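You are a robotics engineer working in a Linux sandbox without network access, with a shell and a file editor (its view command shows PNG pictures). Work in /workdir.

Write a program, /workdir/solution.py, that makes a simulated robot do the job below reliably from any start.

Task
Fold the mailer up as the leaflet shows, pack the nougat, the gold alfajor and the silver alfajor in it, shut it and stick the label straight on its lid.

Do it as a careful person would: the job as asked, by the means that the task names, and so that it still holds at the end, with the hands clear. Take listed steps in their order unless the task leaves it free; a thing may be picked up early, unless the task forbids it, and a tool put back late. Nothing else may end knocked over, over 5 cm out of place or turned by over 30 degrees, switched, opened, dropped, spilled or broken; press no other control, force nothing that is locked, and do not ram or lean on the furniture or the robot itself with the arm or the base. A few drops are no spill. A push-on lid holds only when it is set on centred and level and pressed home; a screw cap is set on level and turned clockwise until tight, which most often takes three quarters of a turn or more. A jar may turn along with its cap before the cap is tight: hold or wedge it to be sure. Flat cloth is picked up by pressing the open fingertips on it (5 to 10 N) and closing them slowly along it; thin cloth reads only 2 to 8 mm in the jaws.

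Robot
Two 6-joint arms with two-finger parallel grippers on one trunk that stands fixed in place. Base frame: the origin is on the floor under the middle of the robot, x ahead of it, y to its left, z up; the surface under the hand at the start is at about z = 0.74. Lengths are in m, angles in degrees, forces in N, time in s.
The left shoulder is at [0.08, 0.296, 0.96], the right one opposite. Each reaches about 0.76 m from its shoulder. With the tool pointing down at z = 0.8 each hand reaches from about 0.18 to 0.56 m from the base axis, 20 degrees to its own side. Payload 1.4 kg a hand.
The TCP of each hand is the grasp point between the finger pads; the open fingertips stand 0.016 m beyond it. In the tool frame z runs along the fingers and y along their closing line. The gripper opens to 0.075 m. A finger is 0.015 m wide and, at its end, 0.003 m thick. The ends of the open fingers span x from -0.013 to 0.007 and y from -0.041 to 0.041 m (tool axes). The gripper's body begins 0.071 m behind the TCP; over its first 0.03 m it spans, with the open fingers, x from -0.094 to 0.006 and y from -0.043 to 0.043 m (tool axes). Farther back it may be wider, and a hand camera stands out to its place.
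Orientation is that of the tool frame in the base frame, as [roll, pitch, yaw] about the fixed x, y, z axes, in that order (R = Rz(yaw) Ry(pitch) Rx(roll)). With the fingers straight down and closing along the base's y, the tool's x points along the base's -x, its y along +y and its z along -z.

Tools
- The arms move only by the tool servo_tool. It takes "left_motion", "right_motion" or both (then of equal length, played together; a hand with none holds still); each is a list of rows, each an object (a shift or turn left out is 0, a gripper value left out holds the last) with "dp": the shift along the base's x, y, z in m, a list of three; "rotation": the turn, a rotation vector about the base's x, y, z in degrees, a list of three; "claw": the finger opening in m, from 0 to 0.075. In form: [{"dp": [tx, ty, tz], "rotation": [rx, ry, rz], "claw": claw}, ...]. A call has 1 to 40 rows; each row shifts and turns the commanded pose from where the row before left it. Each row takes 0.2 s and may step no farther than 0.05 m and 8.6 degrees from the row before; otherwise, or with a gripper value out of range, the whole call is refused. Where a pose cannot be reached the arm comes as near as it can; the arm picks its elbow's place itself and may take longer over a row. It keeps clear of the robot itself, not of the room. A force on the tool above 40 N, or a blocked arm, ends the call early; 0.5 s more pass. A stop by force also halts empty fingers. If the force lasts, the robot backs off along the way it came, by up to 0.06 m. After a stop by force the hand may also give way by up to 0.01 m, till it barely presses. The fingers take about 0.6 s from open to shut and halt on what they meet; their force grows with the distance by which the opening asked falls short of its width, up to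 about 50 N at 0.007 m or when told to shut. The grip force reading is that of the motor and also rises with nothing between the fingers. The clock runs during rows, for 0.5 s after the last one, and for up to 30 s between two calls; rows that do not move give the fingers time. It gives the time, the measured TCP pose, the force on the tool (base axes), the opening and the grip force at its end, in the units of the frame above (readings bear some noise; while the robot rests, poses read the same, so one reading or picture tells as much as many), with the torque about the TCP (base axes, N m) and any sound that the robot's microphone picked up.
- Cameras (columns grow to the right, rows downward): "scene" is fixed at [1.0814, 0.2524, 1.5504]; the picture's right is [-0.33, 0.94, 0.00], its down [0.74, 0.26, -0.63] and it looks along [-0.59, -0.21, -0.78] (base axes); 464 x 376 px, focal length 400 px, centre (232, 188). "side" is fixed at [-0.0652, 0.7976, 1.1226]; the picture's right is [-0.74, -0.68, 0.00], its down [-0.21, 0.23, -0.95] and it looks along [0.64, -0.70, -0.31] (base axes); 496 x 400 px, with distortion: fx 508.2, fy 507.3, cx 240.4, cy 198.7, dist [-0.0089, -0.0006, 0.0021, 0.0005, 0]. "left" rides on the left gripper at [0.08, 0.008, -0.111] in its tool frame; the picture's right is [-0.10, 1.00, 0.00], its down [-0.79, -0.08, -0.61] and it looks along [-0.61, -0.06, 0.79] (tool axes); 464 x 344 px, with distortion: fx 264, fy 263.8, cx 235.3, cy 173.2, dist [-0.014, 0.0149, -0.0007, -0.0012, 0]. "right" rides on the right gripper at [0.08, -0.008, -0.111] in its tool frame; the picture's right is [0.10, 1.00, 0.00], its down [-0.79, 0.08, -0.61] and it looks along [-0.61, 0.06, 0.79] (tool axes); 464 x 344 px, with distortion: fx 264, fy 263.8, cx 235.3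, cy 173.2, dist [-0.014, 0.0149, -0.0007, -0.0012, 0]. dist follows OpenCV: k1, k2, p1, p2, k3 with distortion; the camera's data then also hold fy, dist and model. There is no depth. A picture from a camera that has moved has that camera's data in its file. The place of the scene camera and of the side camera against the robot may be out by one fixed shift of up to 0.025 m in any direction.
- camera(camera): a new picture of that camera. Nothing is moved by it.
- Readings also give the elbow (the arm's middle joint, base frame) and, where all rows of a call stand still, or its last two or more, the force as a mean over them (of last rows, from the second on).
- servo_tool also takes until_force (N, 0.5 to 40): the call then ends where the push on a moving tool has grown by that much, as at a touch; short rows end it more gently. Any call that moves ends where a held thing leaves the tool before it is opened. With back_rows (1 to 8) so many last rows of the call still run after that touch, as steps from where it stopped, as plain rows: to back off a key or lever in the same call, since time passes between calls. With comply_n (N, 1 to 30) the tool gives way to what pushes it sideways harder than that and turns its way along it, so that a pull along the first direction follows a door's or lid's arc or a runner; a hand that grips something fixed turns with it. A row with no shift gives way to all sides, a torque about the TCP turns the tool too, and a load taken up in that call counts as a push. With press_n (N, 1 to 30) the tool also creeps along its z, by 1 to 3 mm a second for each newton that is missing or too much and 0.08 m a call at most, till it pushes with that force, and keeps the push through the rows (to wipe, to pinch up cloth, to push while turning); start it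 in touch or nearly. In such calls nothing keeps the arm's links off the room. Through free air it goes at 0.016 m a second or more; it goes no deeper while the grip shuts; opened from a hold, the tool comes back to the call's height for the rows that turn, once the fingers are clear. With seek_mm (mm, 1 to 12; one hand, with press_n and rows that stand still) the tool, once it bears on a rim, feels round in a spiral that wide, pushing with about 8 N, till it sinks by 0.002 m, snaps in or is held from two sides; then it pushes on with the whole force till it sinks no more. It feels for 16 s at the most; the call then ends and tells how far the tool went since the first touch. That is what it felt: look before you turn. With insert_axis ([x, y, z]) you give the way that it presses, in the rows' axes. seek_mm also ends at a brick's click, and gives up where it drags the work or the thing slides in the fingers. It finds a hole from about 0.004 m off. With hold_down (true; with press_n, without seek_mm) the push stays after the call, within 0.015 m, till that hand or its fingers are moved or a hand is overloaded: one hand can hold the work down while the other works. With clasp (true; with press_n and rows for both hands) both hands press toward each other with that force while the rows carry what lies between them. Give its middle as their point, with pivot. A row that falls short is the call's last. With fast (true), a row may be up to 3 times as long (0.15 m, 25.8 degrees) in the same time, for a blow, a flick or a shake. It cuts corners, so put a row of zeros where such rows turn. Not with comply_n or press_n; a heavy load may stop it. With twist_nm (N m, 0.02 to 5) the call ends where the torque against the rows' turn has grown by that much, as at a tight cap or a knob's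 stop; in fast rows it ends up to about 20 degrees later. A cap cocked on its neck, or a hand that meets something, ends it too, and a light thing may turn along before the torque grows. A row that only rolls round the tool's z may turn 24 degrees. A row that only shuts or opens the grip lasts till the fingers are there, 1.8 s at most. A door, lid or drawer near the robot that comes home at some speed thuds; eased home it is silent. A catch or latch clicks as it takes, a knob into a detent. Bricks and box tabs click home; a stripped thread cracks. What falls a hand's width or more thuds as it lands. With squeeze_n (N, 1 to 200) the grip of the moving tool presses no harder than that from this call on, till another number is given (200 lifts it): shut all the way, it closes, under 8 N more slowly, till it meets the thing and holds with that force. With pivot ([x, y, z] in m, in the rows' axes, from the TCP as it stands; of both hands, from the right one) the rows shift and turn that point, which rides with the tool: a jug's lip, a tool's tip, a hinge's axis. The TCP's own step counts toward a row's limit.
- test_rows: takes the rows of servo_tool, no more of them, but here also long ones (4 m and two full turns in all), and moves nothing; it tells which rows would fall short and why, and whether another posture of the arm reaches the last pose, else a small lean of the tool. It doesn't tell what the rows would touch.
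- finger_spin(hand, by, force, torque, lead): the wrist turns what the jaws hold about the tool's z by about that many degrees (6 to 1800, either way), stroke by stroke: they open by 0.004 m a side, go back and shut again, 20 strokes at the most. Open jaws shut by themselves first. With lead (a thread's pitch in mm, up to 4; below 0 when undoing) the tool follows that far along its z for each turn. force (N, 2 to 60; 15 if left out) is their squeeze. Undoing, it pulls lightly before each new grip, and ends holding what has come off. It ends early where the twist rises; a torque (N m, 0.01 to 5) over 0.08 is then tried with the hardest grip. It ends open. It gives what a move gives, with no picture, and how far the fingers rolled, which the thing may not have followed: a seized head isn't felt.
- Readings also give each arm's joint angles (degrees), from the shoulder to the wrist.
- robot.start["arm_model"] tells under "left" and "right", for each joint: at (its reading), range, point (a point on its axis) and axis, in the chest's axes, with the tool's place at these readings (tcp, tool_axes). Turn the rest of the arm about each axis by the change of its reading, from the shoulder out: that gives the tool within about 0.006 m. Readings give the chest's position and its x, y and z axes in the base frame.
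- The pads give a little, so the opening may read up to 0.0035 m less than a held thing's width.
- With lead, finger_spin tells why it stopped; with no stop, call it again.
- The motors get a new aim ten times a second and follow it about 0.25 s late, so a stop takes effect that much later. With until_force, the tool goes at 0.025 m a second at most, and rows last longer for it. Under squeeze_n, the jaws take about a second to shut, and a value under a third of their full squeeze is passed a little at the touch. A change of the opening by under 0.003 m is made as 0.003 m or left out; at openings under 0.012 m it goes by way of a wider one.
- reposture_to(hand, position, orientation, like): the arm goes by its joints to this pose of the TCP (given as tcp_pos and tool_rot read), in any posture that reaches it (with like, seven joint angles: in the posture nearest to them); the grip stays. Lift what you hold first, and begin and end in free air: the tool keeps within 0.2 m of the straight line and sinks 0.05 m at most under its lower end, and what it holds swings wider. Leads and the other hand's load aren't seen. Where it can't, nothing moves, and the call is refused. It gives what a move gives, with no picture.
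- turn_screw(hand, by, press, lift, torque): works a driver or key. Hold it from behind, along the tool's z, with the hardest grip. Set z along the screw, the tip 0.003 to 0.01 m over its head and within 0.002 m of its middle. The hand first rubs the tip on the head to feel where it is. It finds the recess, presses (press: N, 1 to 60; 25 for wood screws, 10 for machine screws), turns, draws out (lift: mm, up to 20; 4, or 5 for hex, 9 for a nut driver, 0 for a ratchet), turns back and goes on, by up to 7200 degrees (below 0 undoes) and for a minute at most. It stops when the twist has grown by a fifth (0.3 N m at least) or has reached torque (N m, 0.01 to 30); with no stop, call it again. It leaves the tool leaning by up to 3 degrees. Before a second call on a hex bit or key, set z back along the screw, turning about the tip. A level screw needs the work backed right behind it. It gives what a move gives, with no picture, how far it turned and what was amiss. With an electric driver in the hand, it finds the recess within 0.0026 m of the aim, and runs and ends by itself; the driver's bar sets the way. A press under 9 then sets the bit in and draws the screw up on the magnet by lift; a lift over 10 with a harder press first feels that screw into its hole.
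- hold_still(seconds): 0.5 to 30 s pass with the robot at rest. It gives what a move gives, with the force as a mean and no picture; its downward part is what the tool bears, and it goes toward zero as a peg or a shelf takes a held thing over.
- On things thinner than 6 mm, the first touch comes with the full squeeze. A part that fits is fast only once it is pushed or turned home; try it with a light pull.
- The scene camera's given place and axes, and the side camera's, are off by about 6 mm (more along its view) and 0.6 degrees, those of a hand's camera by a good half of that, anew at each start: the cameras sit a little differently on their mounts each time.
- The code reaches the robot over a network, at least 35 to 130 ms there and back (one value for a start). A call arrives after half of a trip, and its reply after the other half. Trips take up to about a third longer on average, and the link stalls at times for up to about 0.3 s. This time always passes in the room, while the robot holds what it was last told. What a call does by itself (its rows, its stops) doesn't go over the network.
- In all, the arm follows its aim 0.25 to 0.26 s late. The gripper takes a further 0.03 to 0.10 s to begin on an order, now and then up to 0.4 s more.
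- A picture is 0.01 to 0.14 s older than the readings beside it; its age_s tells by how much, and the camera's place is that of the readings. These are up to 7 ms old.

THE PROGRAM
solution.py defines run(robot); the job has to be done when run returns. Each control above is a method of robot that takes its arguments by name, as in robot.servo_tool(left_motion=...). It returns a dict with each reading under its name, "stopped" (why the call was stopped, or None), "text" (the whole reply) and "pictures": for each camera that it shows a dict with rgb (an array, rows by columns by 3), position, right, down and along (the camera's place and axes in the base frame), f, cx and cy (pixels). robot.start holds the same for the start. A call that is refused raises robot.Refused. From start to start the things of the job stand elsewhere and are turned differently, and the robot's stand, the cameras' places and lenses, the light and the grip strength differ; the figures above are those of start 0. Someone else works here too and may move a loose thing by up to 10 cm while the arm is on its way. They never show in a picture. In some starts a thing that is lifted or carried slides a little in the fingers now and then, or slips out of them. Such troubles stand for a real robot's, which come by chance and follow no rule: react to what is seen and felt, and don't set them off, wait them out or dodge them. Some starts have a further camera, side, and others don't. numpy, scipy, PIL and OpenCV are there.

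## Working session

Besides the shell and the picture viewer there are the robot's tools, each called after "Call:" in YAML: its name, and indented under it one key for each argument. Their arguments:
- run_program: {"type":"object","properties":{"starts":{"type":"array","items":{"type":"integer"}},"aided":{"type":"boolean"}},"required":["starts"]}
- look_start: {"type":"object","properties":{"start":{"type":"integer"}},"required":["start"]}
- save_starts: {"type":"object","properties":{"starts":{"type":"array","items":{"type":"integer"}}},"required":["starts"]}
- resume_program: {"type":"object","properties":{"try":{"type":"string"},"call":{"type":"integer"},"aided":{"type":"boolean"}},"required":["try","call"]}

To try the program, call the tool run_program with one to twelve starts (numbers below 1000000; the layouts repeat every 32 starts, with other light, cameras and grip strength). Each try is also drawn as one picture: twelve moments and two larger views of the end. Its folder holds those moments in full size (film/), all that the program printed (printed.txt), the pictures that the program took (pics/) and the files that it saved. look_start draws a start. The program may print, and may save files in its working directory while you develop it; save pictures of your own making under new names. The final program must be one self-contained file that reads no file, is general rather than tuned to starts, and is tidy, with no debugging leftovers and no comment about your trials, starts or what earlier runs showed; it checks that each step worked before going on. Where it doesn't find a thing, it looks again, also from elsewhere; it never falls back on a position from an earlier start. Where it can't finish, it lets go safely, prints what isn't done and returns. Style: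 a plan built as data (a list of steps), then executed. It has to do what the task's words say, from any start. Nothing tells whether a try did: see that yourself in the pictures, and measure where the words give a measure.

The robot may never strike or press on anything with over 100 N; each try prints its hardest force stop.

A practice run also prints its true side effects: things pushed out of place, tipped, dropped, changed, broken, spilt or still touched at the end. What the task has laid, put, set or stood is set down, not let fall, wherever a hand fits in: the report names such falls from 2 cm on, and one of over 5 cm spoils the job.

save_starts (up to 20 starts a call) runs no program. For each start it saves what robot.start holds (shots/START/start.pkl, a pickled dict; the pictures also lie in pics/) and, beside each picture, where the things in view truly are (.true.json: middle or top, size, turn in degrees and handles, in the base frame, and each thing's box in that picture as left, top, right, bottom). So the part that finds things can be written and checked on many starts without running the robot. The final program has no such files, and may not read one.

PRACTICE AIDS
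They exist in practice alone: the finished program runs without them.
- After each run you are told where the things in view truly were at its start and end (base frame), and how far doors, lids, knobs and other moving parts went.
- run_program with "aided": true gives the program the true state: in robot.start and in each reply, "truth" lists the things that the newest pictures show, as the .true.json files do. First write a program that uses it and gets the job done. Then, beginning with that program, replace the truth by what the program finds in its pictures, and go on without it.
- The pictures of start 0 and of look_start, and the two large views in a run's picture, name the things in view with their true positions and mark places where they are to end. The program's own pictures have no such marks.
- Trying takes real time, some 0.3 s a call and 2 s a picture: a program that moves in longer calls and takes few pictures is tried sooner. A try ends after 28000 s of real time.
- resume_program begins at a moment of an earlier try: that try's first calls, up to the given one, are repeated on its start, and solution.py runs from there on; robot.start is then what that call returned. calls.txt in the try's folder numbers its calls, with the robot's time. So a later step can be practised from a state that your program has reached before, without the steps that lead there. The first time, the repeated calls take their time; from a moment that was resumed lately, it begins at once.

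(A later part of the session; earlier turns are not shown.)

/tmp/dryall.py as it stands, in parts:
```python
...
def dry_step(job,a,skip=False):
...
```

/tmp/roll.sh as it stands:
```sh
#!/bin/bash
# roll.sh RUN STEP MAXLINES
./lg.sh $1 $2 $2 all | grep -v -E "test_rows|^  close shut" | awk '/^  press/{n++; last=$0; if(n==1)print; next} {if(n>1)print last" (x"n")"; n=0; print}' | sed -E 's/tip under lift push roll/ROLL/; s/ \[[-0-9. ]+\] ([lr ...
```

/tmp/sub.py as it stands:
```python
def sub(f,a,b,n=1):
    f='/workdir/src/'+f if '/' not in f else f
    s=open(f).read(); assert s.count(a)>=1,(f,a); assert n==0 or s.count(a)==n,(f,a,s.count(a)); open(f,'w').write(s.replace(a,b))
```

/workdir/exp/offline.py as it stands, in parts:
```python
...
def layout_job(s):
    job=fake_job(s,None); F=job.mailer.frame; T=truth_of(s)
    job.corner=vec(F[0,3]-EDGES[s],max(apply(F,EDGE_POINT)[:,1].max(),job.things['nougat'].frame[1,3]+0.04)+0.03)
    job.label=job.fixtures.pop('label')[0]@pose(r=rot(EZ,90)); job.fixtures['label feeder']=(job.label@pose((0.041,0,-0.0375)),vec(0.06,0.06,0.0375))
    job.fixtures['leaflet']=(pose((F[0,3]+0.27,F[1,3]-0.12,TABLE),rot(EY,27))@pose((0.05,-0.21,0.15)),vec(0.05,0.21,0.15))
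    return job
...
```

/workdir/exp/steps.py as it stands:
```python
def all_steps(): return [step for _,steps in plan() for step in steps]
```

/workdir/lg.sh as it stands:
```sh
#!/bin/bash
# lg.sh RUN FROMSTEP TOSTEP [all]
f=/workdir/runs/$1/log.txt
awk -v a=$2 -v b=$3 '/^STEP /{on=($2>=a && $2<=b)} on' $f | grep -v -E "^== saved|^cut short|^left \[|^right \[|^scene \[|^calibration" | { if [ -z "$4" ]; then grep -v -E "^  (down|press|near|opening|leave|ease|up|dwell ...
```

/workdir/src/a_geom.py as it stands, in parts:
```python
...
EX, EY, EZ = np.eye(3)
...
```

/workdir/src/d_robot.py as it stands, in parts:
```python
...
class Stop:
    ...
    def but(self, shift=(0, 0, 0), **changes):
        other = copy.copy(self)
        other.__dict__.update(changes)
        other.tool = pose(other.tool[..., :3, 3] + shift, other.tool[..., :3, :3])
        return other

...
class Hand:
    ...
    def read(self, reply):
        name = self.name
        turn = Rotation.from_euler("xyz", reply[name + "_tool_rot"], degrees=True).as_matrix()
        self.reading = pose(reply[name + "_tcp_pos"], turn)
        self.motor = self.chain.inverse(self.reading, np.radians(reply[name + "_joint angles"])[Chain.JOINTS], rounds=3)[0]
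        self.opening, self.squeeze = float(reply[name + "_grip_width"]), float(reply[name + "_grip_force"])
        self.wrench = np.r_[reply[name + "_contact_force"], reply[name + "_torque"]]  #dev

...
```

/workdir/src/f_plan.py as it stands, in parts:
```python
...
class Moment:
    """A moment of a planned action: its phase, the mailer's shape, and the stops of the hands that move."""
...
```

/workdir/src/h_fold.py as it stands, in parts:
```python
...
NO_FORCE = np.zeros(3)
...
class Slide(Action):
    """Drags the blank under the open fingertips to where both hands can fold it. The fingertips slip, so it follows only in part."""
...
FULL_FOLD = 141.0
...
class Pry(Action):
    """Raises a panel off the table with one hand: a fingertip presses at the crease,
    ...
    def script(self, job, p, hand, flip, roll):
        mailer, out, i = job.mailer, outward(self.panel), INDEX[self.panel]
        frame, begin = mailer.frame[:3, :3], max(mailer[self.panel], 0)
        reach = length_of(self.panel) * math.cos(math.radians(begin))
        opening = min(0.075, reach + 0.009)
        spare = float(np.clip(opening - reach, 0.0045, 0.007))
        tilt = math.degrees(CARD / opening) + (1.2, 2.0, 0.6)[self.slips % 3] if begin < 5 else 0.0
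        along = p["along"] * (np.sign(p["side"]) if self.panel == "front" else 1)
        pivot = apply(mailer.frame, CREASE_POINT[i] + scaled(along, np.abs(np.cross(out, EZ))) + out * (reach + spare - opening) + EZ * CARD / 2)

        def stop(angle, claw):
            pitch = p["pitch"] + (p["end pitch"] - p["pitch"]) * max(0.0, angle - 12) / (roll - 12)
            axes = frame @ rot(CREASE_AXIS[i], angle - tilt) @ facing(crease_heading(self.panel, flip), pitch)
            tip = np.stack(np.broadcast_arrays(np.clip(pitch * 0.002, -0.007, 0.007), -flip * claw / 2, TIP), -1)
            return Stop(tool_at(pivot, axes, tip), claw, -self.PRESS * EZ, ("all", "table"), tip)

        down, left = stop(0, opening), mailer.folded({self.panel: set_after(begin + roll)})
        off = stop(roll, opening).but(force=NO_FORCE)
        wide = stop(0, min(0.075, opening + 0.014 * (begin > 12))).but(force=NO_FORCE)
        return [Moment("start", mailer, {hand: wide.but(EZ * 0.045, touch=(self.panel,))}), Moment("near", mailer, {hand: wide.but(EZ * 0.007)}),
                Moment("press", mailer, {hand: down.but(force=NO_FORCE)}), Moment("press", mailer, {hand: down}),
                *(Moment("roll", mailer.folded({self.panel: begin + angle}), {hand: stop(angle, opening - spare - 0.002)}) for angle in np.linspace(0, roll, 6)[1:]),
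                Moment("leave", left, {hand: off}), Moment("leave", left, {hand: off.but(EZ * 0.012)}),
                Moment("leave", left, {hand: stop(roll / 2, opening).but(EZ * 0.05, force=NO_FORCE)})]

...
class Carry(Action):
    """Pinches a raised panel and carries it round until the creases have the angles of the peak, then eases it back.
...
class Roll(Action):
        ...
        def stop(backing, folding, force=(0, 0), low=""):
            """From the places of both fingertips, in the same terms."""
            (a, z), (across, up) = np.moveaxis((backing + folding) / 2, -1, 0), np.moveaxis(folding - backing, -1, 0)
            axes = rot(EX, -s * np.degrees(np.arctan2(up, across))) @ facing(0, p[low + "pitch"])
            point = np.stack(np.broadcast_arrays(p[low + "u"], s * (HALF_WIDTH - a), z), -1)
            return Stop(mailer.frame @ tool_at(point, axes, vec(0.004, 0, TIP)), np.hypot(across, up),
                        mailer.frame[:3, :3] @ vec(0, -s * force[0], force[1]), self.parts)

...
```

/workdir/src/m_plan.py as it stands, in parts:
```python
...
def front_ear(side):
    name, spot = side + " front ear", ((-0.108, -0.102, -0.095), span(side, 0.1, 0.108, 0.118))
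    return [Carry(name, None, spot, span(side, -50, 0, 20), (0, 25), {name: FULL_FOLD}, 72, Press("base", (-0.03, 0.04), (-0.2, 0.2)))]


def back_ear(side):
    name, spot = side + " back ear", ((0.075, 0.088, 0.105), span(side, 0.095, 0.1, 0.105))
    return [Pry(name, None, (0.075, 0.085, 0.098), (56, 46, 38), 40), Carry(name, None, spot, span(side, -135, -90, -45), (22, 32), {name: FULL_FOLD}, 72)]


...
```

```bash
cd /workdir && /tmp/roll.sh 075_start194 19 14 | cut -c1-200; cat src/f_plan.py
```

```text
STEP 19 Roll
PLAN Roll  ['right', 22] worst 0.82 3 low u=0.00641 u=0.0257 low pitch=21.2 pitch=47 low roll=58.5 roll=44.8 call 374
 L err 0.3 2.3 -0.3 Lbe 87/87
   [380 servo_tool] stopped in row 40 (left hand): the arm was blocked; the commanded pose is now the measured one
  ROLL r off[1 0 0] F[-2.6 -1.4 3.9] l off[0 0 0] F[ 4.9 -1.4 -4. ] Lbe86 Lo7 Ri13 Rt49 M[0.401, 0.186] -1
  sq 0.0000 13 r off[12 4 23] F[ 0.3 1.2 -4. ] Lbe87 Lo7 Ri20 Rt55 M[0.401, 0.189] -1
  leave   r off[-1 1 3] F[ 0.8 0.6 -1.5] Lbe87 Lo7 Ri22 Ro84 Rt48 M[0.401, 0.189] -1
  relocating [(118, 266), (21, 71), (16, 78)]
 L err 0.2 2.3 0.4 Lfe 86/82 Lbe 87/87 Lo -0/7 Rfe 82/88 Rbe 76/89 Ro -0/84 Rt -0/48 Ri -0/22
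PLAN Roll  ['right', 22] worst 1.14 3 low u=0.011 u=0.0256 low pitch=18 pitch=47 low roll=58.6 roll=46.6 call 391
  key tip ['right', 'left'] [(0.0, 0), (0.0, 0), (0.0, 0), (0.0, 0), (0.0, 0), (1.14, 32), (0.0, 0)] ['l:left front ear']
  key under ['right', 'left'] [(0.0, 0), (0.0, 0), (0.0, 0), (0.0, 0), (0.0, 0), (1.14, 32), (0.0, 0)] ['l:left front ear']
  key under ['right', 'left'] [(0.0, 0), (0.0, 0), (0.0, 0), (0.0, 0), (0.66, 14), (1.14, 32), (0.0, 0)] ['r:right inner', 'l:left front ear']
  key lift ['right', 'left'] [(0.0, 0), (0.0, 0), (0.0, 0), (0.0, 0), (0.59, 20), (1.14, 32), (0.0, 0)] ['l:left front ear']


# ---------------------------------------------------------------- keeping clear

def gripper_balls():
    """Balls that fill the shut gripper: centres in the tool frame, radii, and the side of the finger (or 0)."""
    balls = []
    heights, backs, fronts, thicknesses = np.array(FINGER_SECTIONS)[::-1].T
    for z in (0.0145, 0.009, 0.002, -0.007, -0.018, -0.031, -0.046, -0.066):
        back, front, radius = (np.interp(z, heights, part) for part in (backs, fronts, thicknesses / 2))
        for x in np.linspace(back + radius, front - radius, 2 if z > -0.01 else 3 if z > -0.05 else 4):
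            balls += [(x, s * radius, z, radius, s) for s in (1, -1)]
    balls += [(x, y, -0.085, 0.016, 0) for x in (-0.083, -0.045, -0.007) for y in (-0.029, 0, 0.029)]
    balls += [(-0.044, 0, -0.12, 0.035, 0), (-0.044, 0, -0.166, 0.04, 0), (0.015, 0, -0.128, 0.016, 0), (0.055, 0, -0.128, 0.016, 0)]
    balls += [(0.095, y, -0.119, 0.022, 0) for y in (-0.008, 0.008)]
    balls = np.array(balls)
    return balls[:, :3], balls[:, 3], balls[:, 4]


BALL_CENTRE, BALL_RADIUS, BALL_SIDE = gripper_balls()
ARM_BALLS = np.array([(0, 0, 0, 1), (0, 0, 1, 0), (0, 0.25, 0.75, 0), (0, 0.5, 0.5, 0), (0, 0.75, 0.25, 0), (0, 1, 0, 0)])
RADII = np.r_[BALL_RADIUS, 0.04, 0.045, 0.04, 0.04, 0.045, 0.055]
ON_FINGER = np.r_[BALL_SIDE != 0, np.zeros(len(ARM_BALLS), bool)]
ON_TIP = ON_FINGER & (np.resize(BALL_CENTRE[:, 2], len(RADII)) > -0.035)
ROOM = np.r_[np.clip(0.2 * (np.linalg.norm(BALL_CENTRE - EZ * TIP, axis=1) - 0.007), 0, 0.016), [0.02] * len(ARM_BALLS)]
COARSE = (RADII > 0.009) | (np.arange(len(RADII)) % 6 < 2)
TRUNK = (pose((0, 0, 0.9)), vec(0.06, 0.06, 0.5))
PEDESTAL = (pose((0, 0, 0.5)), vec(0.146, 0.45, 0.35))


def panel_boxes():
    """Boxes that fill the panels of the flat blank: name, panel number, pose and half sizes."""
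    boxes = []
    for i, name in enumerate(NAMES):
        low, high = OUTLINES[i].min(0), OUTLINES[i].max(0)
        if name.endswith("wing"):
            side = np.sign(low[1])
            low[0], high[0] = 0.168, 0.218
            boxes.append((name + " root", i, pose((0.1645, side * 0.1, 0), rot(EZ, side * 50)), vec(0.03, 0.02, CARD / 2)))
        boxes.append((name, i, pose((low + high) / 2), (high - low + EZ * CARD) / 2))
    return boxes


PANEL_BOXES = panel_boxes()


def solids_of(mailer):
    """The panels that stand off the table, as boxes by name: pose and half sizes."""
    poses = mailer.poses()
    return {name: (poses[i] @ place, halves) for name, i, place, halves in PANEL_BOXES
            if poses[i, 2, 2] < 0.999 or poses[i, 2, 3] > TABLE + 0.01}


def posed_balls(hand, tools, claw):
    """Centres of an arm's balls for an array of poses, and how far its joints go into their last degrees."""
    q, bones = hand.chain.postures(tools)
    centres = (BALL_CENTRE + np.outer(BALL_SIDE, EY) * np.asarray(claw)[..., None, None] / 2) @ np.swapaxes(tools[..., :3, :3], -1, -2) + tools[..., None, :3, 3]
    low, high = hand.limits(0.15)
    return np.concatenate([centres, ARM_BALLS @ bones], -2), np.maximum(np.maximum(low - q, q - high), 0) / 0.13


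def distances(points, solids):
    """How far each point is outside each of these boxes."""
    frames, halves = (np.array(part) for part in zip(*solids.values()))
    axes = frames[:, :3, :3].transpose(1, 2, 0).reshape(3, -1).astype(np.float32)
    origins = np.einsum("bji,bj->ib", frames[:, :3, :3], frames[:, :3, 3]).astype(np.float32)
    beyond = np.abs((points.astype(np.float32) @ axes).reshape(*points.shape[:-1], 3, -1) - origins) - halves.T.astype(np.float32)
    return np.sqrt((np.maximum(beyond, 0) ** 2).sum(-2)) + np.minimum(beyond.max(-2), 0)


def crowding(centres, solids, touch, extra=0.0, radii=RADII):
    """For each ball, how much of the room it should have is taken: 0 for none, 1 where it runs into something."""
    room = ROOM + extra
    taken = (room - (centres[..., 2] - radii - TABLE)) / (room + 0.008) * ~(ON_FINGER & ("table" in touch))
    allowed = ON_FINGER[:, None] & np.array([name in touch for name in solids])
    wanted = np.where(allowed, 0, np.asarray(room)[..., None] + 0.004)
    share = (wanted - distances(centres, solids) + radii[:, None]) / (wanted + np.where(allowed, 0.006, 0.001))
    return np.maximum(np.maximum(taken, (share * ~(ON_TIP[:, None] & ("all" in touch))).max(-1)), 0)


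def widened(centres, tools, claw):
    """The balls with the jaws wide open, as the robot takes them when it keeps clear of itself."""
    sides = np.r_[BALL_SIDE, np.zeros(len(ARM_BALLS))][:, None]
    return centres + sides * (tools[..., :3, 1] * (0.0375 - np.asarray(claw)[..., None] / 2))[..., None, :]


def cramping(wide):
    """The same against the robot's pedestal."""
    beyond = np.abs(wide[..., :len(BALL_SIDE), :] - PEDESTAL[0][:3, 3]) - PEDESTAL[1]
    distance = np.linalg.norm(np.maximum(beyond, 0), axis=-1) + np.minimum(beyond.max(-1), 0) - BALL_RADIUS
    return np.maximum((0.04 - distance + np.where(BALL_SIDE == 0, 0.008, 0.02)) / 0.025, 0).max(-1, keepdims=True)


def jostling(one, other, extra=0.0):
    """The same between the two arms."""
    one, other = one[..., COARSE, :], other[..., COARSE, :]
    squared = (one ** 2).sum(-1)[..., None] + (other ** 2).sum(-1)[..., None, :] - 2 * one @ np.swapaxes(other, -1, -2)
    distance = np.sqrt(np.maximum(squared, 0)) - RADII[COARSE] - RADII[COARSE, None]
    return np.maximum((0.03 + extra - distance.min(-1)) / (0.03 + extra), 0)


class Moment:
    """A moment of a planned action: its phase, the mailer's shape, and the stops of the hands that move."""

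    def __init__(self, phase, mailer, stops):
        self.phase, self.mailer, self.stops = phase, mailer, stops


def judge(script, solids, still):
    """The cost of a list of moments, and its worst tightness: beyond 1 it cannot be run. Still are hands that stay put."""
    cost, worst, placed = 0, 0, {}
    wide = {hand: posed_balls(hand, hand.tool(), 0.075)[0] for hand in still}
    for moment in script:
        around, parts = {**solids, **solids_of(moment.mailer)}, []
        for hand, stop in moment.stops.items():
            centres, strain = posed_balls(hand, stop.tool, stop.claw)
            placed[hand] = (centres, stop.touch)
            wide[hand] = widened(centres, stop.tool, stop.claw)
            parts += [np.minimum(strain, 0.6 + 0.4 * strain), cramping(wide[hand])]
        parts += [crowding(centres, around, touch) for centres, touch in placed.values()]
        if len(wide) == 2:
            parts.append(jostling(*wide.values()))
        for part in parts:
            cost = cost + part.max(-1) ** 2 + 0.1 * (part ** 2).sum(-1)
            worst = np.maximum(worst, part.max(-1))
        if judge.verbose and max(p.max() for p in parts) > judge.verbose:  #dev
            trace("  key", moment.phase, [h.name for h in moment.stops], [(round(float(p.max()), 2), int(p.argmax())) for p in parts], culprits(placed, around))  #dev
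    return cost, worst


judge.verbose = False  #dev
RANDOM = np.random.default_rng(1)


def choose(rate, ranges, rounds=6, count=160):
    """The parameters within their ranges that rate best. A range is (low, high) or (low, liked, high)."""
    low, high = (np.array([r[k] for r in ranges.values()], float) for k in (0, -1))
    liked = np.array([r[1] if len(r) == 3 else np.nan for r in ranges.values()])
    trial = RANDOM.uniform(low, high, (2 * count, len(low)))
    for _ in range(rounds):
        cost, worst = rate(dict(zip(ranges, trial.T)))
        cost = cost + np.nansum(((trial - liked) / (high - low + 1e-9)) ** 2, 1)
        order = np.argsort(cost)[:count // 8]
        elite, best = trial[order], (float(cost[order[0]]), float(worst[order[0]]), dict(zip(ranges, trial[order[0]])))
        parents = elite[RANDOM.integers(len(elite), size=(3, count))]
        fresh = (parents[0] + elite[0]) / 2 + 0.6 * (parents[1] - parents[2]) + RANDOM.normal(0, 0.025, parents[0].shape) * (high - low)
        trial = np.vstack([elite[:4], np.clip(fresh, low, high)])
    return best


def route(hand, stop, other, solids, caution=0):
    """Stops that take a hand to this one by its joints, round everything; None if there is no such way.
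    Caution widens the berth that it gives the other arm."""
    begin, end = hand.joints(), hand.solve(stop.tool)[0]
    claw = max(hand.opening, stop.claw or 0)
    still = posed_balls(other, other.tool(), 0.075)[0]
    radii = RADII + (hand.carries.halves[0] if hand.carries else 0) * (np.arange(len(RADII)) < 4)
    shares = np.linspace(0, 1, 25)
    blend = np.array([np.interp(shares, (0, 0.33, 0.67, 1), row) for row in np.eye(4)]).T
    extra = 0.015 * np.minimum(np.minimum(shares, 1 - shares) * 5, 1)[:, None]

    def corners(p):
        bulge = np.stack(list(p.values()), -1).reshape(-1, 2, 6)
        return np.linspace(begin, end, 4) + np.pad(bulge, ((0, 0), (1, 1), (0, 0)))

    def tightness(q):
        tools = hand.chain.tools(q)
        centres, strain = posed_balls(hand, tools, claw)
        wide = widened(centres, tools, claw)
        taken = np.maximum(crowding(centres, solids, (), extra, radii).max(-1), jostling(wide, still, (2.5 + 2 * caution) * extra).max(-1))
        return np.maximum(taken, np.maximum(strain.max(-1), cramping(wide)[..., 0]) * 0.8)

    def rate(p):
        q = corners(p)
        taken = tightness(blend @ q)
        taken = taken - np.maximum(np.maximum(direct[0] * (1 - shares * 8), direct[-1] * (shares * 8 - 7)) - 0.3, 0)
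        return (np.maximum(taken, 0) ** 3).sum(1) + 0.15 * np.linalg.norm(np.diff(q, axis=1), axis=2).sum(1), taken[:, 1:-1].max(1)

    direct = tightness(begin + (end - begin) * shares[:, None])
    if direct.max() < 0.25:
        return [stop]
    for span in (0.3, 0.7):
        _, worst, p = choose(rate, {k: (-span, 0, span) for k in range(12)}, 6, 48)
        if worst < 0.8:
            first, second = hand.chain.tools(corners(p)[0, 1:3])
            return [Stop(first), stop.but(tool=second), stop]
    trace("no route", hand.name, worst, direct.round(1))  #dev
    return None
```

```bash
cd /workdir && ./lg.sh 075_start203 13 14 all | grep -v -E "test_rows|^  (near|leave)" | sed -E 's/ (Lfe|Rfe|Rbe|f) ?[0-9]+(\/[0-9?]+)?//g' | cut -c1-150 | head -60; grep -n "job.play" src/i_pack.py src/k_label.py | cut -c1-170
```

```text
STEP 13 Pry
PLAN Pry left back ear ['left', 1, 56] worst 0.22 1 side=0.239 along=0.0928 pitch=1.73 end pitch=14.8 call 268
 L err 1.9 -1.6 -0.0
  press   l off[-3 3 -3] F[ 1.5  0.5 -11. ] Llidw0 M[0.418, 0.093] -1
  opening 0.0374 0.0578
 L err 1.3 -2.1 -0.1 Lbe 2/0
PLAN Pry left back ear ['left', 1, 56] worst 0.20 1 side=0.784 along=0.091 pitch=2.14 end pitch=13.8 call 282
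 L err 1.6 -1.9 -0.1 Lbe 2/0
  press   l off[-4 1 -3] F[ 1.7  0.5 -10.3] Llidw0 M[0.418, 0.093] -1
  opening 0.0406 0.05777820581264762
  roll    l off[12 -6 3] F[ -1.1  0.1 -14.2] Lbe55 Llidw0 M[0.423, 0.097] -2
  opening 0.0409
 L err 1.6 -1.3 -0.5 Lbe 30/28
PLAN Pry left back ear ['left', 1, 56] worst 0.36 1 side=1 along=0.098 pitch=2.16 end pitch=18.1 call 299
 L err 1.4 -1.8 -0.4 Lbe 30/28
  press   l off[-4 4 -4] F[ 1.8 -0. -9.9] Lbe5 Llidw1 M[0.411, 0.092] 0
  opening 0.0291 0.05105979599188151
  roll    l off[11 -8 -5] F[ -1.6  0. -13.3] Lbe1 Llidw1 M[0.421, 0.095] -1
  opening 0.0297
 L err 2.0 -1.3 -0.3 Lbe 11/10
PLAN Pry left back ear ['left', 1, 56] worst 0.47 1 side=0.546 along=0.098 pitch=3.85 end pitch=19.4 call 316
 L err 1.9 -1.9 -0.3 Lbe 12/10
  press   l off[-5 3 -5] F[ 1.4  0.6 -10.4] Lbe7 Llidw1 M[0.418, 0.09] 2
  opening 0.0472 0.05680617123456917
  roll    l off[14 -8 -3] F[ -2.4  0.2 -14.4] Lbe63 Llidw0 M[0.424, 0.096] -2
  opening 0.0461
 L err 1.8 -0.6 -0.1 Lbe 35/33
PLAN Pry left back ear ['left', 1, 56] worst 0.56 1 side=0.764 along=0.098 pitch=2.13 end pitch=20.2 call 333
 L err 1.5 -1.5 0.1 Lbe 36/33
  press   l off[-2 3 -5] F[ 1.5 0.2 -9.9] Li-0 M[0.414, 0.087] 3
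  opening 0.0291 0.04852268854322795
  roll    l off[17 -9 -4] F[ -2.6 -0.3 -12.5] M[0.424, 0.085] 1
  opening 0.0269
 L err 2.1 -0.9 -0.1 Lbe 13/10
PLAN Pry left back ear ['left', 1, 46] worst 0.19 3 side=0.574 along=0.0902 pitch=0.797 end pitch=14.5 call 350
 L err 1.8 -1.3 -0.0 Lbe 12/10
  press   l off[-5 0 -5] F[ 1.1  1. -10.4] Lbe10 M[0.418, 0.078] 4
  opening 0.0498 0.05673842401513464
  roll    l off[ 7 -8 -1] F[ 0.5 -0.5 -12.4] Lbe63 Llidw0 M[0.422, 0.081] 1
  opening 0.041
 L err 1.6 -1.4 0.2 Lbe 36/34
STEP 14 Carry
PLAN Carry left back ear ['left', -1, 32] worst 1.05 8 u=0.0975 v=0.104 aim=-67.7 call 367
  key fold ['left'] [(0.27, 2), (0.0, 0), (1.05, 55)] ['l:front']
 L err 1.3 -2.1 0.3 Lbe 38/34
  around  l off[-11  2 -7] F[ 1.3 -0.1 1.1] Lbe34 Llidw0 M[0.422, 0.079] 3
  shut    l off[-3 -1 5] F[ 1.9 -1.2 -3.2] Lbe69 Llidw0 M[0.429, 0.079] 2
  opening 0.002
  fold    l off[ 35 -27 26] F[ -2.9  3. -15.2] b2 Lbe147 Llidw0 M[0.432, 0.096] -1
   [377 hold_still] stopped (left hand): the force on the tool passed its limit at 40 N (the readings are from after the stop); the commanded pose is 
  dwell   l off[13 -7 3] F[ -4.6  3.5 -16.6] b2 Lbe148 Llidw0 M[0.433, 0.096] -1
  ease    l off[25 3 40] F[ 4.2 -10.2 -19. ] b1 Lbe87 Llidw0 M[0.464, 0.091, 0.758] 5
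 L err 0.9 -1.4 0.4 Lbe 86/81
src/i_pack.py:59:        job.play(script, "near", 0.08)
src/i_pack.py:61:        job.play(script, "press", 0.02)
src/i_pack.py:62:        job.play(script, "drag", 0.04)
src/i_pack.py:63:        job.play(script, "leave", 0.08)
src/i_pack.py:96:        job.play(script, "near", 0.08)
src/i_pack.py:98:        job.play(script, "around", 0.04)
src/i_pack.py:103:        if thing.fits(hand.opening) and not job.play(script, "lift", 0.08, jaws=False):
src/i_pack.py:140:        done = job.play(script, "down", 0.06, jaws=False)
src/i_pack.py:143:        job.play(script, "set", 0.03, jaws=False)
src/i_pack.py:146:        job.play(script, "leave", 0.06)
src/k_label.py:107:            job.play(script, "lift", 0.04, jaws=False)
src/k_label.py:144:        job.play(script, "near", 0.06)
src/k_label.py:146:        job.play(script, "lay", 0.02)
src/k_label.py:147:        job.play(script, "press", 0.03)
src/k_label.py:149:        job.play(script, "loose", 0.02)
src/k_label.py:150:        job.play(script, "out", 0.03)
src/k_label.py:152:        job.play(script, "leave", 0.06)
src/k_label.py:189:        job.play(script, "dab", 0.045)
```

```bash
cd /workdir && cat /tmp/dryall.py; cat exp/offline.py | head -70; nproc
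```

```text
exec(open('/workdir/exp/offline.py').read().split("if __name__")[0])
import sys
QUIET=True
trace=lambda *a: None
def put_hands(job,sc):
    for m in sc:
        if m.phase=='later': continue
        job.mailer=m.mailer
        for h,st in m.stops.items(): h.motor=h.solve(st.tool)[0]-h.offset; h.goal=st.tool; h.claw=float(st.claw); h.load=st.load(); h.touch=st.touch
def shift(job,a):
    M=a.goal@inv(job.mailer.frame); job.mailer=Mailer(a.goal,job.mailer.angles)
    for h in job.kept: h.goal=M@h.goal; h.motor=h.solve(h.goal)[0]-h.offset
    return '%s(%.2f %.2f %.0f)'%(type(a).__name__,*a.goal[:2,3],yaw_of(a.goal))
def dry_step(job,a,skip=False):
    nm=type(a).__name__
    if isinstance(a,(Calibrate,Survey,Smooth,Stick,Inspect)): return
    if isinstance(a,Release): job.kept=[h for h in job.kept if h.name not in a.names]; return
    if isinstance(a,(Slide,Shift)): return None if a.done(job) else shift(job,a)
    if isinstance(a,Move):
        if a.done(job): return
        r=dry_step(job,Keep()); r+=' Move'+shift(job,a.shift); job.kept=[]; return r
    if isinstance(a,Beforehand): return None if skip or a.done(job) else 'Early '+' '.join(dry_step(job,b) for b in a.steps)
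    if isinstance(a,Drag):
        out=[]
        while not a.done(job) and len(out)<5:
            w,p,way=job.plan(a); job.things[a.name].frame=pose(way[1])@job.things[a.name].frame; out.append('%.2f%s'%(w,way[1][:2].round(2)))
        return 'Drag '+','.join(out) if out else None
    if a.done(job): return
    if skip and isinstance(a,(Pry,Carry)) and not getattr(a,'keep',0):
        job.mailer=job.mailer.folded({a.panel:a.enough+4}) if isinstance(a,Pry) else a.rest(job.mailer); return
    worst,p,way=job.plan(a); sc=a.script(job,p,*way)
    if worst>VERB:
        globals()['trace']=print; print('>>',nm,getattr(a,'panel',''),[getattr(w,'name',w) for w in way],{k:round(v,3) for k,v in p.items()}); judge.verbose=worst-0.1; judge(sc,job.solids(a.ignores),job.kept); judge.verbose=False; globals()['trace']=lambda *a: None
    if isinstance(a,Pick):
        h=way[0]; h.grip=inv(stop_of(sc,'around',h).tool)@job.things[a.name].frame; h.carries=job.things.pop(a.name)
    if isinstance(a,Put):
        h=way[0]; job.packed[a.name]=Thing(a.name,job.rest(h.carries,a.place)); h.carries=None
    put_hands(job,sc)
    if isinstance(a,Pry): job.mailer=job.mailer.folded({a.panel:a.enough+4})
    if isinstance(a,Enter): job.mailer=job.mailer.folded({'lid':30,**dict.fromkeys(WINGS,88)})
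    if getattr(a,'keep',0) or isinstance(a,(Keep,Hold)): job.kept.append(way[0])
    return '%s%s %.2f%s'%(nm[:5],way[0].name[0] if way else '',worst,'!' if worst>1 else '')
VERB=1.05
if __name__=='__main__':
  skip=sys.argv[1]=='skip'
  for s in map(int,sys.argv[2:]):
    job=layout_job(s); out=[dry_step(job,a,skip) for a in all_steps()]
    print('L',s,' '.join(o for o in out if o),flush=True)
exec(open('/workdir/dev.py').read()); exec(open('/workdir/exp/steps.py').read())
def fake_job(s,x=0.39):
    st=start_of(s); T=truth_of(s)
    class R: start=st; Refused=Exception
    rig=Rig(R()); job=Job(rig); job.mailer=Mailer(true_pose(T['mailer'])); true_fixtures(job,T)
    if x: job.mailer.frame[0,3]=x
    return job
EDGES=[.112,.112,.104,.1,.11,.132,.126,.18,.166,.166,.202,.146,.206,.118,.162,.116,.13,.148,.13,.1,.106,.148,.132,.134,.178,.152,.136,.138,.19,.13,.124,.142]
def layout_job(s):
    job=fake_job(s,None); F=job.mailer.frame; T=truth_of(s)
    job.corner=vec(F[0,3]-EDGES[s],max(apply(F,EDGE_POINT)[:,1].max(),job.things['nougat'].frame[1,3]+0.04)+0.03)
    job.label=job.fixtures.pop('label')[0]@pose(r=rot(EZ,90)); job.fixtures['label feeder']=(job.label@pose((0.041,0,-0.0375)),vec(0.06,0.06,0.0375))
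    job.fixtures['leaflet']=(pose((F[0,3]+0.27,F[1,3]-0.12,TABLE),rot(EY,27))@pose((0.05,-0.21,0.15)),vec(0.05,0.21,0.15))
    return job
def dry(job,first,last,STEPS=None):
    out=[]
    for k,a in enumerate((STEPS or all_steps())[:last]):
        if k<4: continue
        if isinstance(a,Release): job.kept.remove(job.rig.hands[a.side]); continue
        if k<first and isinstance(a,(Pry,Carry)) and not getattr(a,'keep',0):
            job.mailer=job.mailer.folded({a.panel:a.enough+4}) if isinstance(a,Pry) else a.rest(job.mailer); continue
        w=0
        for n in range(3):
            worst,p,way=job.plan(a); sc=a.script(job,p,*way); w=max(w,worst)
            for m in sc:
                if m.phase=='later': continue
                job.mailer=m.mailer
                for h,st in m.stops.items(): h.motor=h.solve(st.tool)[0]; h.goal=st.tool; h.claw=float(st.claw); h.load=st.load(); h.touch=st.touch
            if getattr(a,'keep',0) or isinstance(a,(Keep,Hold)): job.kept.append(way[0])
            if isinstance(a,Roll) or a.done(job): break
        out.append((k,w,way[0].name[0]))
    return out
def dry2(job,acts):
    class R: n=0
    if job.rig.robot is None: job.rig.robot=R()
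    for a in acts:
        if isinstance(a,Release): job.kept.remove(job.rig.hands[a.side]); continue
        worst,p,way=job.plan(a)
        for m in a.script(job,p,*way):
            if m.phase=='later': continue
            job.mailer=m.mailer
            for h,st in m.stops.items(): h.motor=h.solve(st.tool)[0]-h.offset; h.goal=st.tool; h.claw=float(st.claw); h.load=st.load(); h.touch=st.touch
        if getattr(a,'keep',0) or isinstance(a,(Keep,Hold)): job.kept.append(way[0])
if __name__=='__main__':
  first,last=map(int,sys.argv[1].split(':'))
  for s in map(int,sys.argv[2:]):
    job=fake_job(s); print('start',s,job.mailer.frame[:2,3],round(yaw_of(job.mailer.frame)))
    dry(job,first,last)
2
```

```bash
cd /workdir && python3 - <<'EOF'
exec(open('/tmp/sub.py').read())
sub('h_fold.py','''        opening = min(0.075, reach + 0.009)
''','''        opening = min(0.075, reach + 0.013)
''')
sub('h_fold.py','''                Moment("leave", left, {hand: stop(roll / 2, opening).but(EZ * 0.05, force=NO_FORCE)})]''','''                *(Moment("leave", left, {hand: stop(angle, opening).but(EZ * up, force=NO_FORCE)}) for angle, up in ((roll / 2, 0.05), (0, 0.075)))]''')
EOF
cat /tmp/sub.py; cat go.sh; ./go.sh 53 >/dev/null; cat > /tmp/dryorder.py <<'EOF'
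exec(open('/tmp/dryall.py').read().split("if __name__=='__main__':\n  skip")[0])
VERB=9
F=lambda:[Pry("front", None, (0.025, 0.04, 0.06), (48, 40, 32), 42),Carry("front", "right left", ((-0.105, -0.09, -0.08), (-0.06, 0.06)), (-65, 0, 65), (22, 32), {"front": FULL_FOLD}, 72)]
for s in map(int,sys.argv[1:]):
    for tag,steps in (('now',[Slide(),*F(),*front_ear('left'),*front_ear('right'),*back_ear('right'),*back_ear('left')]),('new',[Slide(),*back_ear('right'),*back_ear('left'),*F(),*front_ear('left'),*front_ear('right')])):
        job=layout_job(s); out=[dry_step(job,a) for a in steps]
        print('L',s,tag,' '.join(o for o in out if o),flush=True)
EOF
export OMP_NUM_THREADS=1 OPENBLAS_NUM_THREADS=1; (python3 /tmp/dryorder.py 3 11 13 30 0 1 > /tmp/o1.txt &  python3 /tmp/dryorder.py 19 23 27 7 10 26 > /tmp/o2.txt; wait); cat /tmp/o1.txt /tmp/o2.txt
```

```text
def sub(f,a,b,n=1):
    f='/workdir/src/'+f if '/' not in f else f
    s=open(f).read(); assert s.count(a)>=1,(f,a); assert n==0 or s.count(a)==n,(f,a,s.count(a)); open(f,'w').write(s.replace(a,b))
#!/bin/bash
# go.sh UNTIL [RUN STATE] : build the driver
cd /workdir
if [ -z "$2" ]; then echo "FROM=None; UNTIL=$1" > /tmp/cfg.py; else echo "FROM=('$2','$3'); UNTIL=$1" > /tmp/cfg.py; grep -H "== saved $3 " runs/$2_start*/log.txt; fi
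echo "$EXTRA" >> /tmp/cfg.py
./build.sh exp/steps.py /tmp/cfg.py exp/drive.py
L 3 now Slide(0.43 0.07 -8) Pryr 0.03 Carryr 0.25 Carryl 0.25 Carryl 0.25 Pryr 1.74! Carryl 1.65! Pryl 0.62 Carryl 0.98
L 3 new Slide(0.43 0.07 -8) Pryr 0.02 Carryl 0.25 Pryl 0.00 Carryl 0.25 Pryr 0.03 Carryr 0.69 Carryl 0.25 Carryl 0.25
L 11 now Slide(0.38 0.08 -12) Pryl 0.26 Carryr 0.25 Carryl 0.25 Carryl 0.25 Pryl 0.00 Carryl 0.58 Pryl 0.02 Carryl 0.26
L 11 new Slide(0.38 0.08 -12) Pryl 0.02 Carryl 0.25 Pryl 0.00 Carryl 0.25 Pryl 0.26 Carryr 0.25 Carryl 0.25 Carryl 0.25
L 13 now Slide(0.39 0.18 0) Pryl 0.08 Carryr 0.31 Carryl 0.25 Carryl 0.25 Pryl 0.00 Carryl 0.48 Pryl 0.00 Carryl 0.25
L 13 new Slide(0.39 0.18 0) Pryl 0.01 Carryl 0.25 Pryl 0.00 Carryl 0.25 Pryl 0.08 Carryr 0.87 Carryl 0.25 Carryl 0.25
L 30 now Slide(0.41 0.11 0) Pryl 0.06 Carryr 0.28 Carryl 0.25 Carryl 0.25 Pryl 0.12 Carryl 1.17! Pryl 0.22 Carryl 0.34
L 30 new Slide(0.41 0.11 0) Pryl 0.05 Carryl 0.25 Pryl 0.00 Carryl 0.25 Pryl 0.06 Carryr 0.82 Carryl 0.25 Carryl 0.25
L 0 now Slide(0.39 0.20 0) Pryl 0.12 Carryr 0.39 Carryl 0.25 Carryl 0.25 Pryl 0.00 Carryl 0.26 Pryl 0.00 Carryl 0.25
L 0 new Slide(0.39 0.20 0) Pryl 0.00 Carryl 0.25 Pryl 0.00 Carryl 0.25 Pryl 0.12 Carryr 0.83 Carryl 0.25 Carryl 0.25
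L 1 now Slide(0.39 0.13 -4) Pryl 0.08 Carryr 0.40 Carryl 0.25 Carryl 0.25 Pryl 0.01 Carryl 0.43 Pryl 0.00 Carryl 0.25
L 1 new Slide(0.39 0.13 -4) Pryl 0.01 Carryl 0.25 Pryl 0.00 Carryl 0.25 Pryl 0.06 Carryr 0.67 Carryl 0.25 Carryl 0.25
L 19 now Slide(0.38 0.16 -4) Pryl 0.08 Carryr 0.25 Carryl 0.25 Carryl 0.25 Pryl 0.00 Carryl 0.41 Pryl 0.00 Carryl 0.25
L 19 new Slide(0.38 0.16 -4) Pryl 0.00 Carryl 0.25 Pryl 0.00 Carryl 0.25 Pryl 0.09 Carryr 0.91 Carryl 0.25 Carryl 0.25
L 23 now Slide(0.35 0.07 -4) Pryl 0.73 Carryl 0.89 Carryl 0.25 Carryl 0.26 Pryl 0.01 Carryl 0.71 Pryl 0.19 Carryl 0.35
L 23 new Slide(0.35 0.07 -4) Pryl 0.01 Carryl 0.25 Pryl 0.02 Carryl 0.25 Pryl 0.73 Carryr 0.87 Carryl 0.25 Carryl 0.29
L 27 now Slide(0.39 0.11 -8) Pryl 0.10 Carryr 0.49 Carryl 0.25 Carryl 0.25 Pryl 0.03 Carryl 0.48 Pryl 0.00 Carryl 0.25
L 27 new Slide(0.39 0.11 -8) Pryl 0.03 Carryl 0.25 Pryl 0.00 Carryl 0.25 Pryl 0.10 Carryr 0.49 Carryl 0.25 Carryl 0.25
L 7 now Slide(0.39 0.18 0) Pryl 0.07 Carryr 0.33 Carryl 0.25 Carryl 0.25 Pryl 0.00 Carryl 0.48 Pryl 0.00 Carryl 0.25
L 7 new Slide(0.39 0.18 0) Pryl 0.00 Carryl 0.25 Pryl 0.00 Carryl 0.25 Pryl 0.08 Carryr 0.82 Carryl 0.25 Carryl 0.25
L 10 now Slide(0.38 0.13 -4) Pryl 0.05 Carryr 0.25 Carryl 0.25 Carryl 0.25 Pryl 0.01 Carryl 0.34 Pryl 0.00 Carryl 0.25
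L 10 new Slide(0.38 0.13 -4) Pryl 0.00 Carryl 0.25 Pryl 0.00 Carryl 0.25 Pryl 0.07 Carryr 0.74 Carryl 0.25 Carryl 0.25
L 26 now Slide(0.37 0.10 -8) Pryl 0.21 Carryr 0.32 Carryl 0.25 Carryl 0.25 Pryl 0.02 Carryl 0.41 Pryl 0.00 Carryl 0.25
L 26 new Slide(0.37 0.10 -8) Pryl 0.00 Carryl 0.25 Pryl 0.00 Carryl 0.25 Pryl 0.25 Carryr 0.31 Carryl 0.25 Carryl 0.25
```

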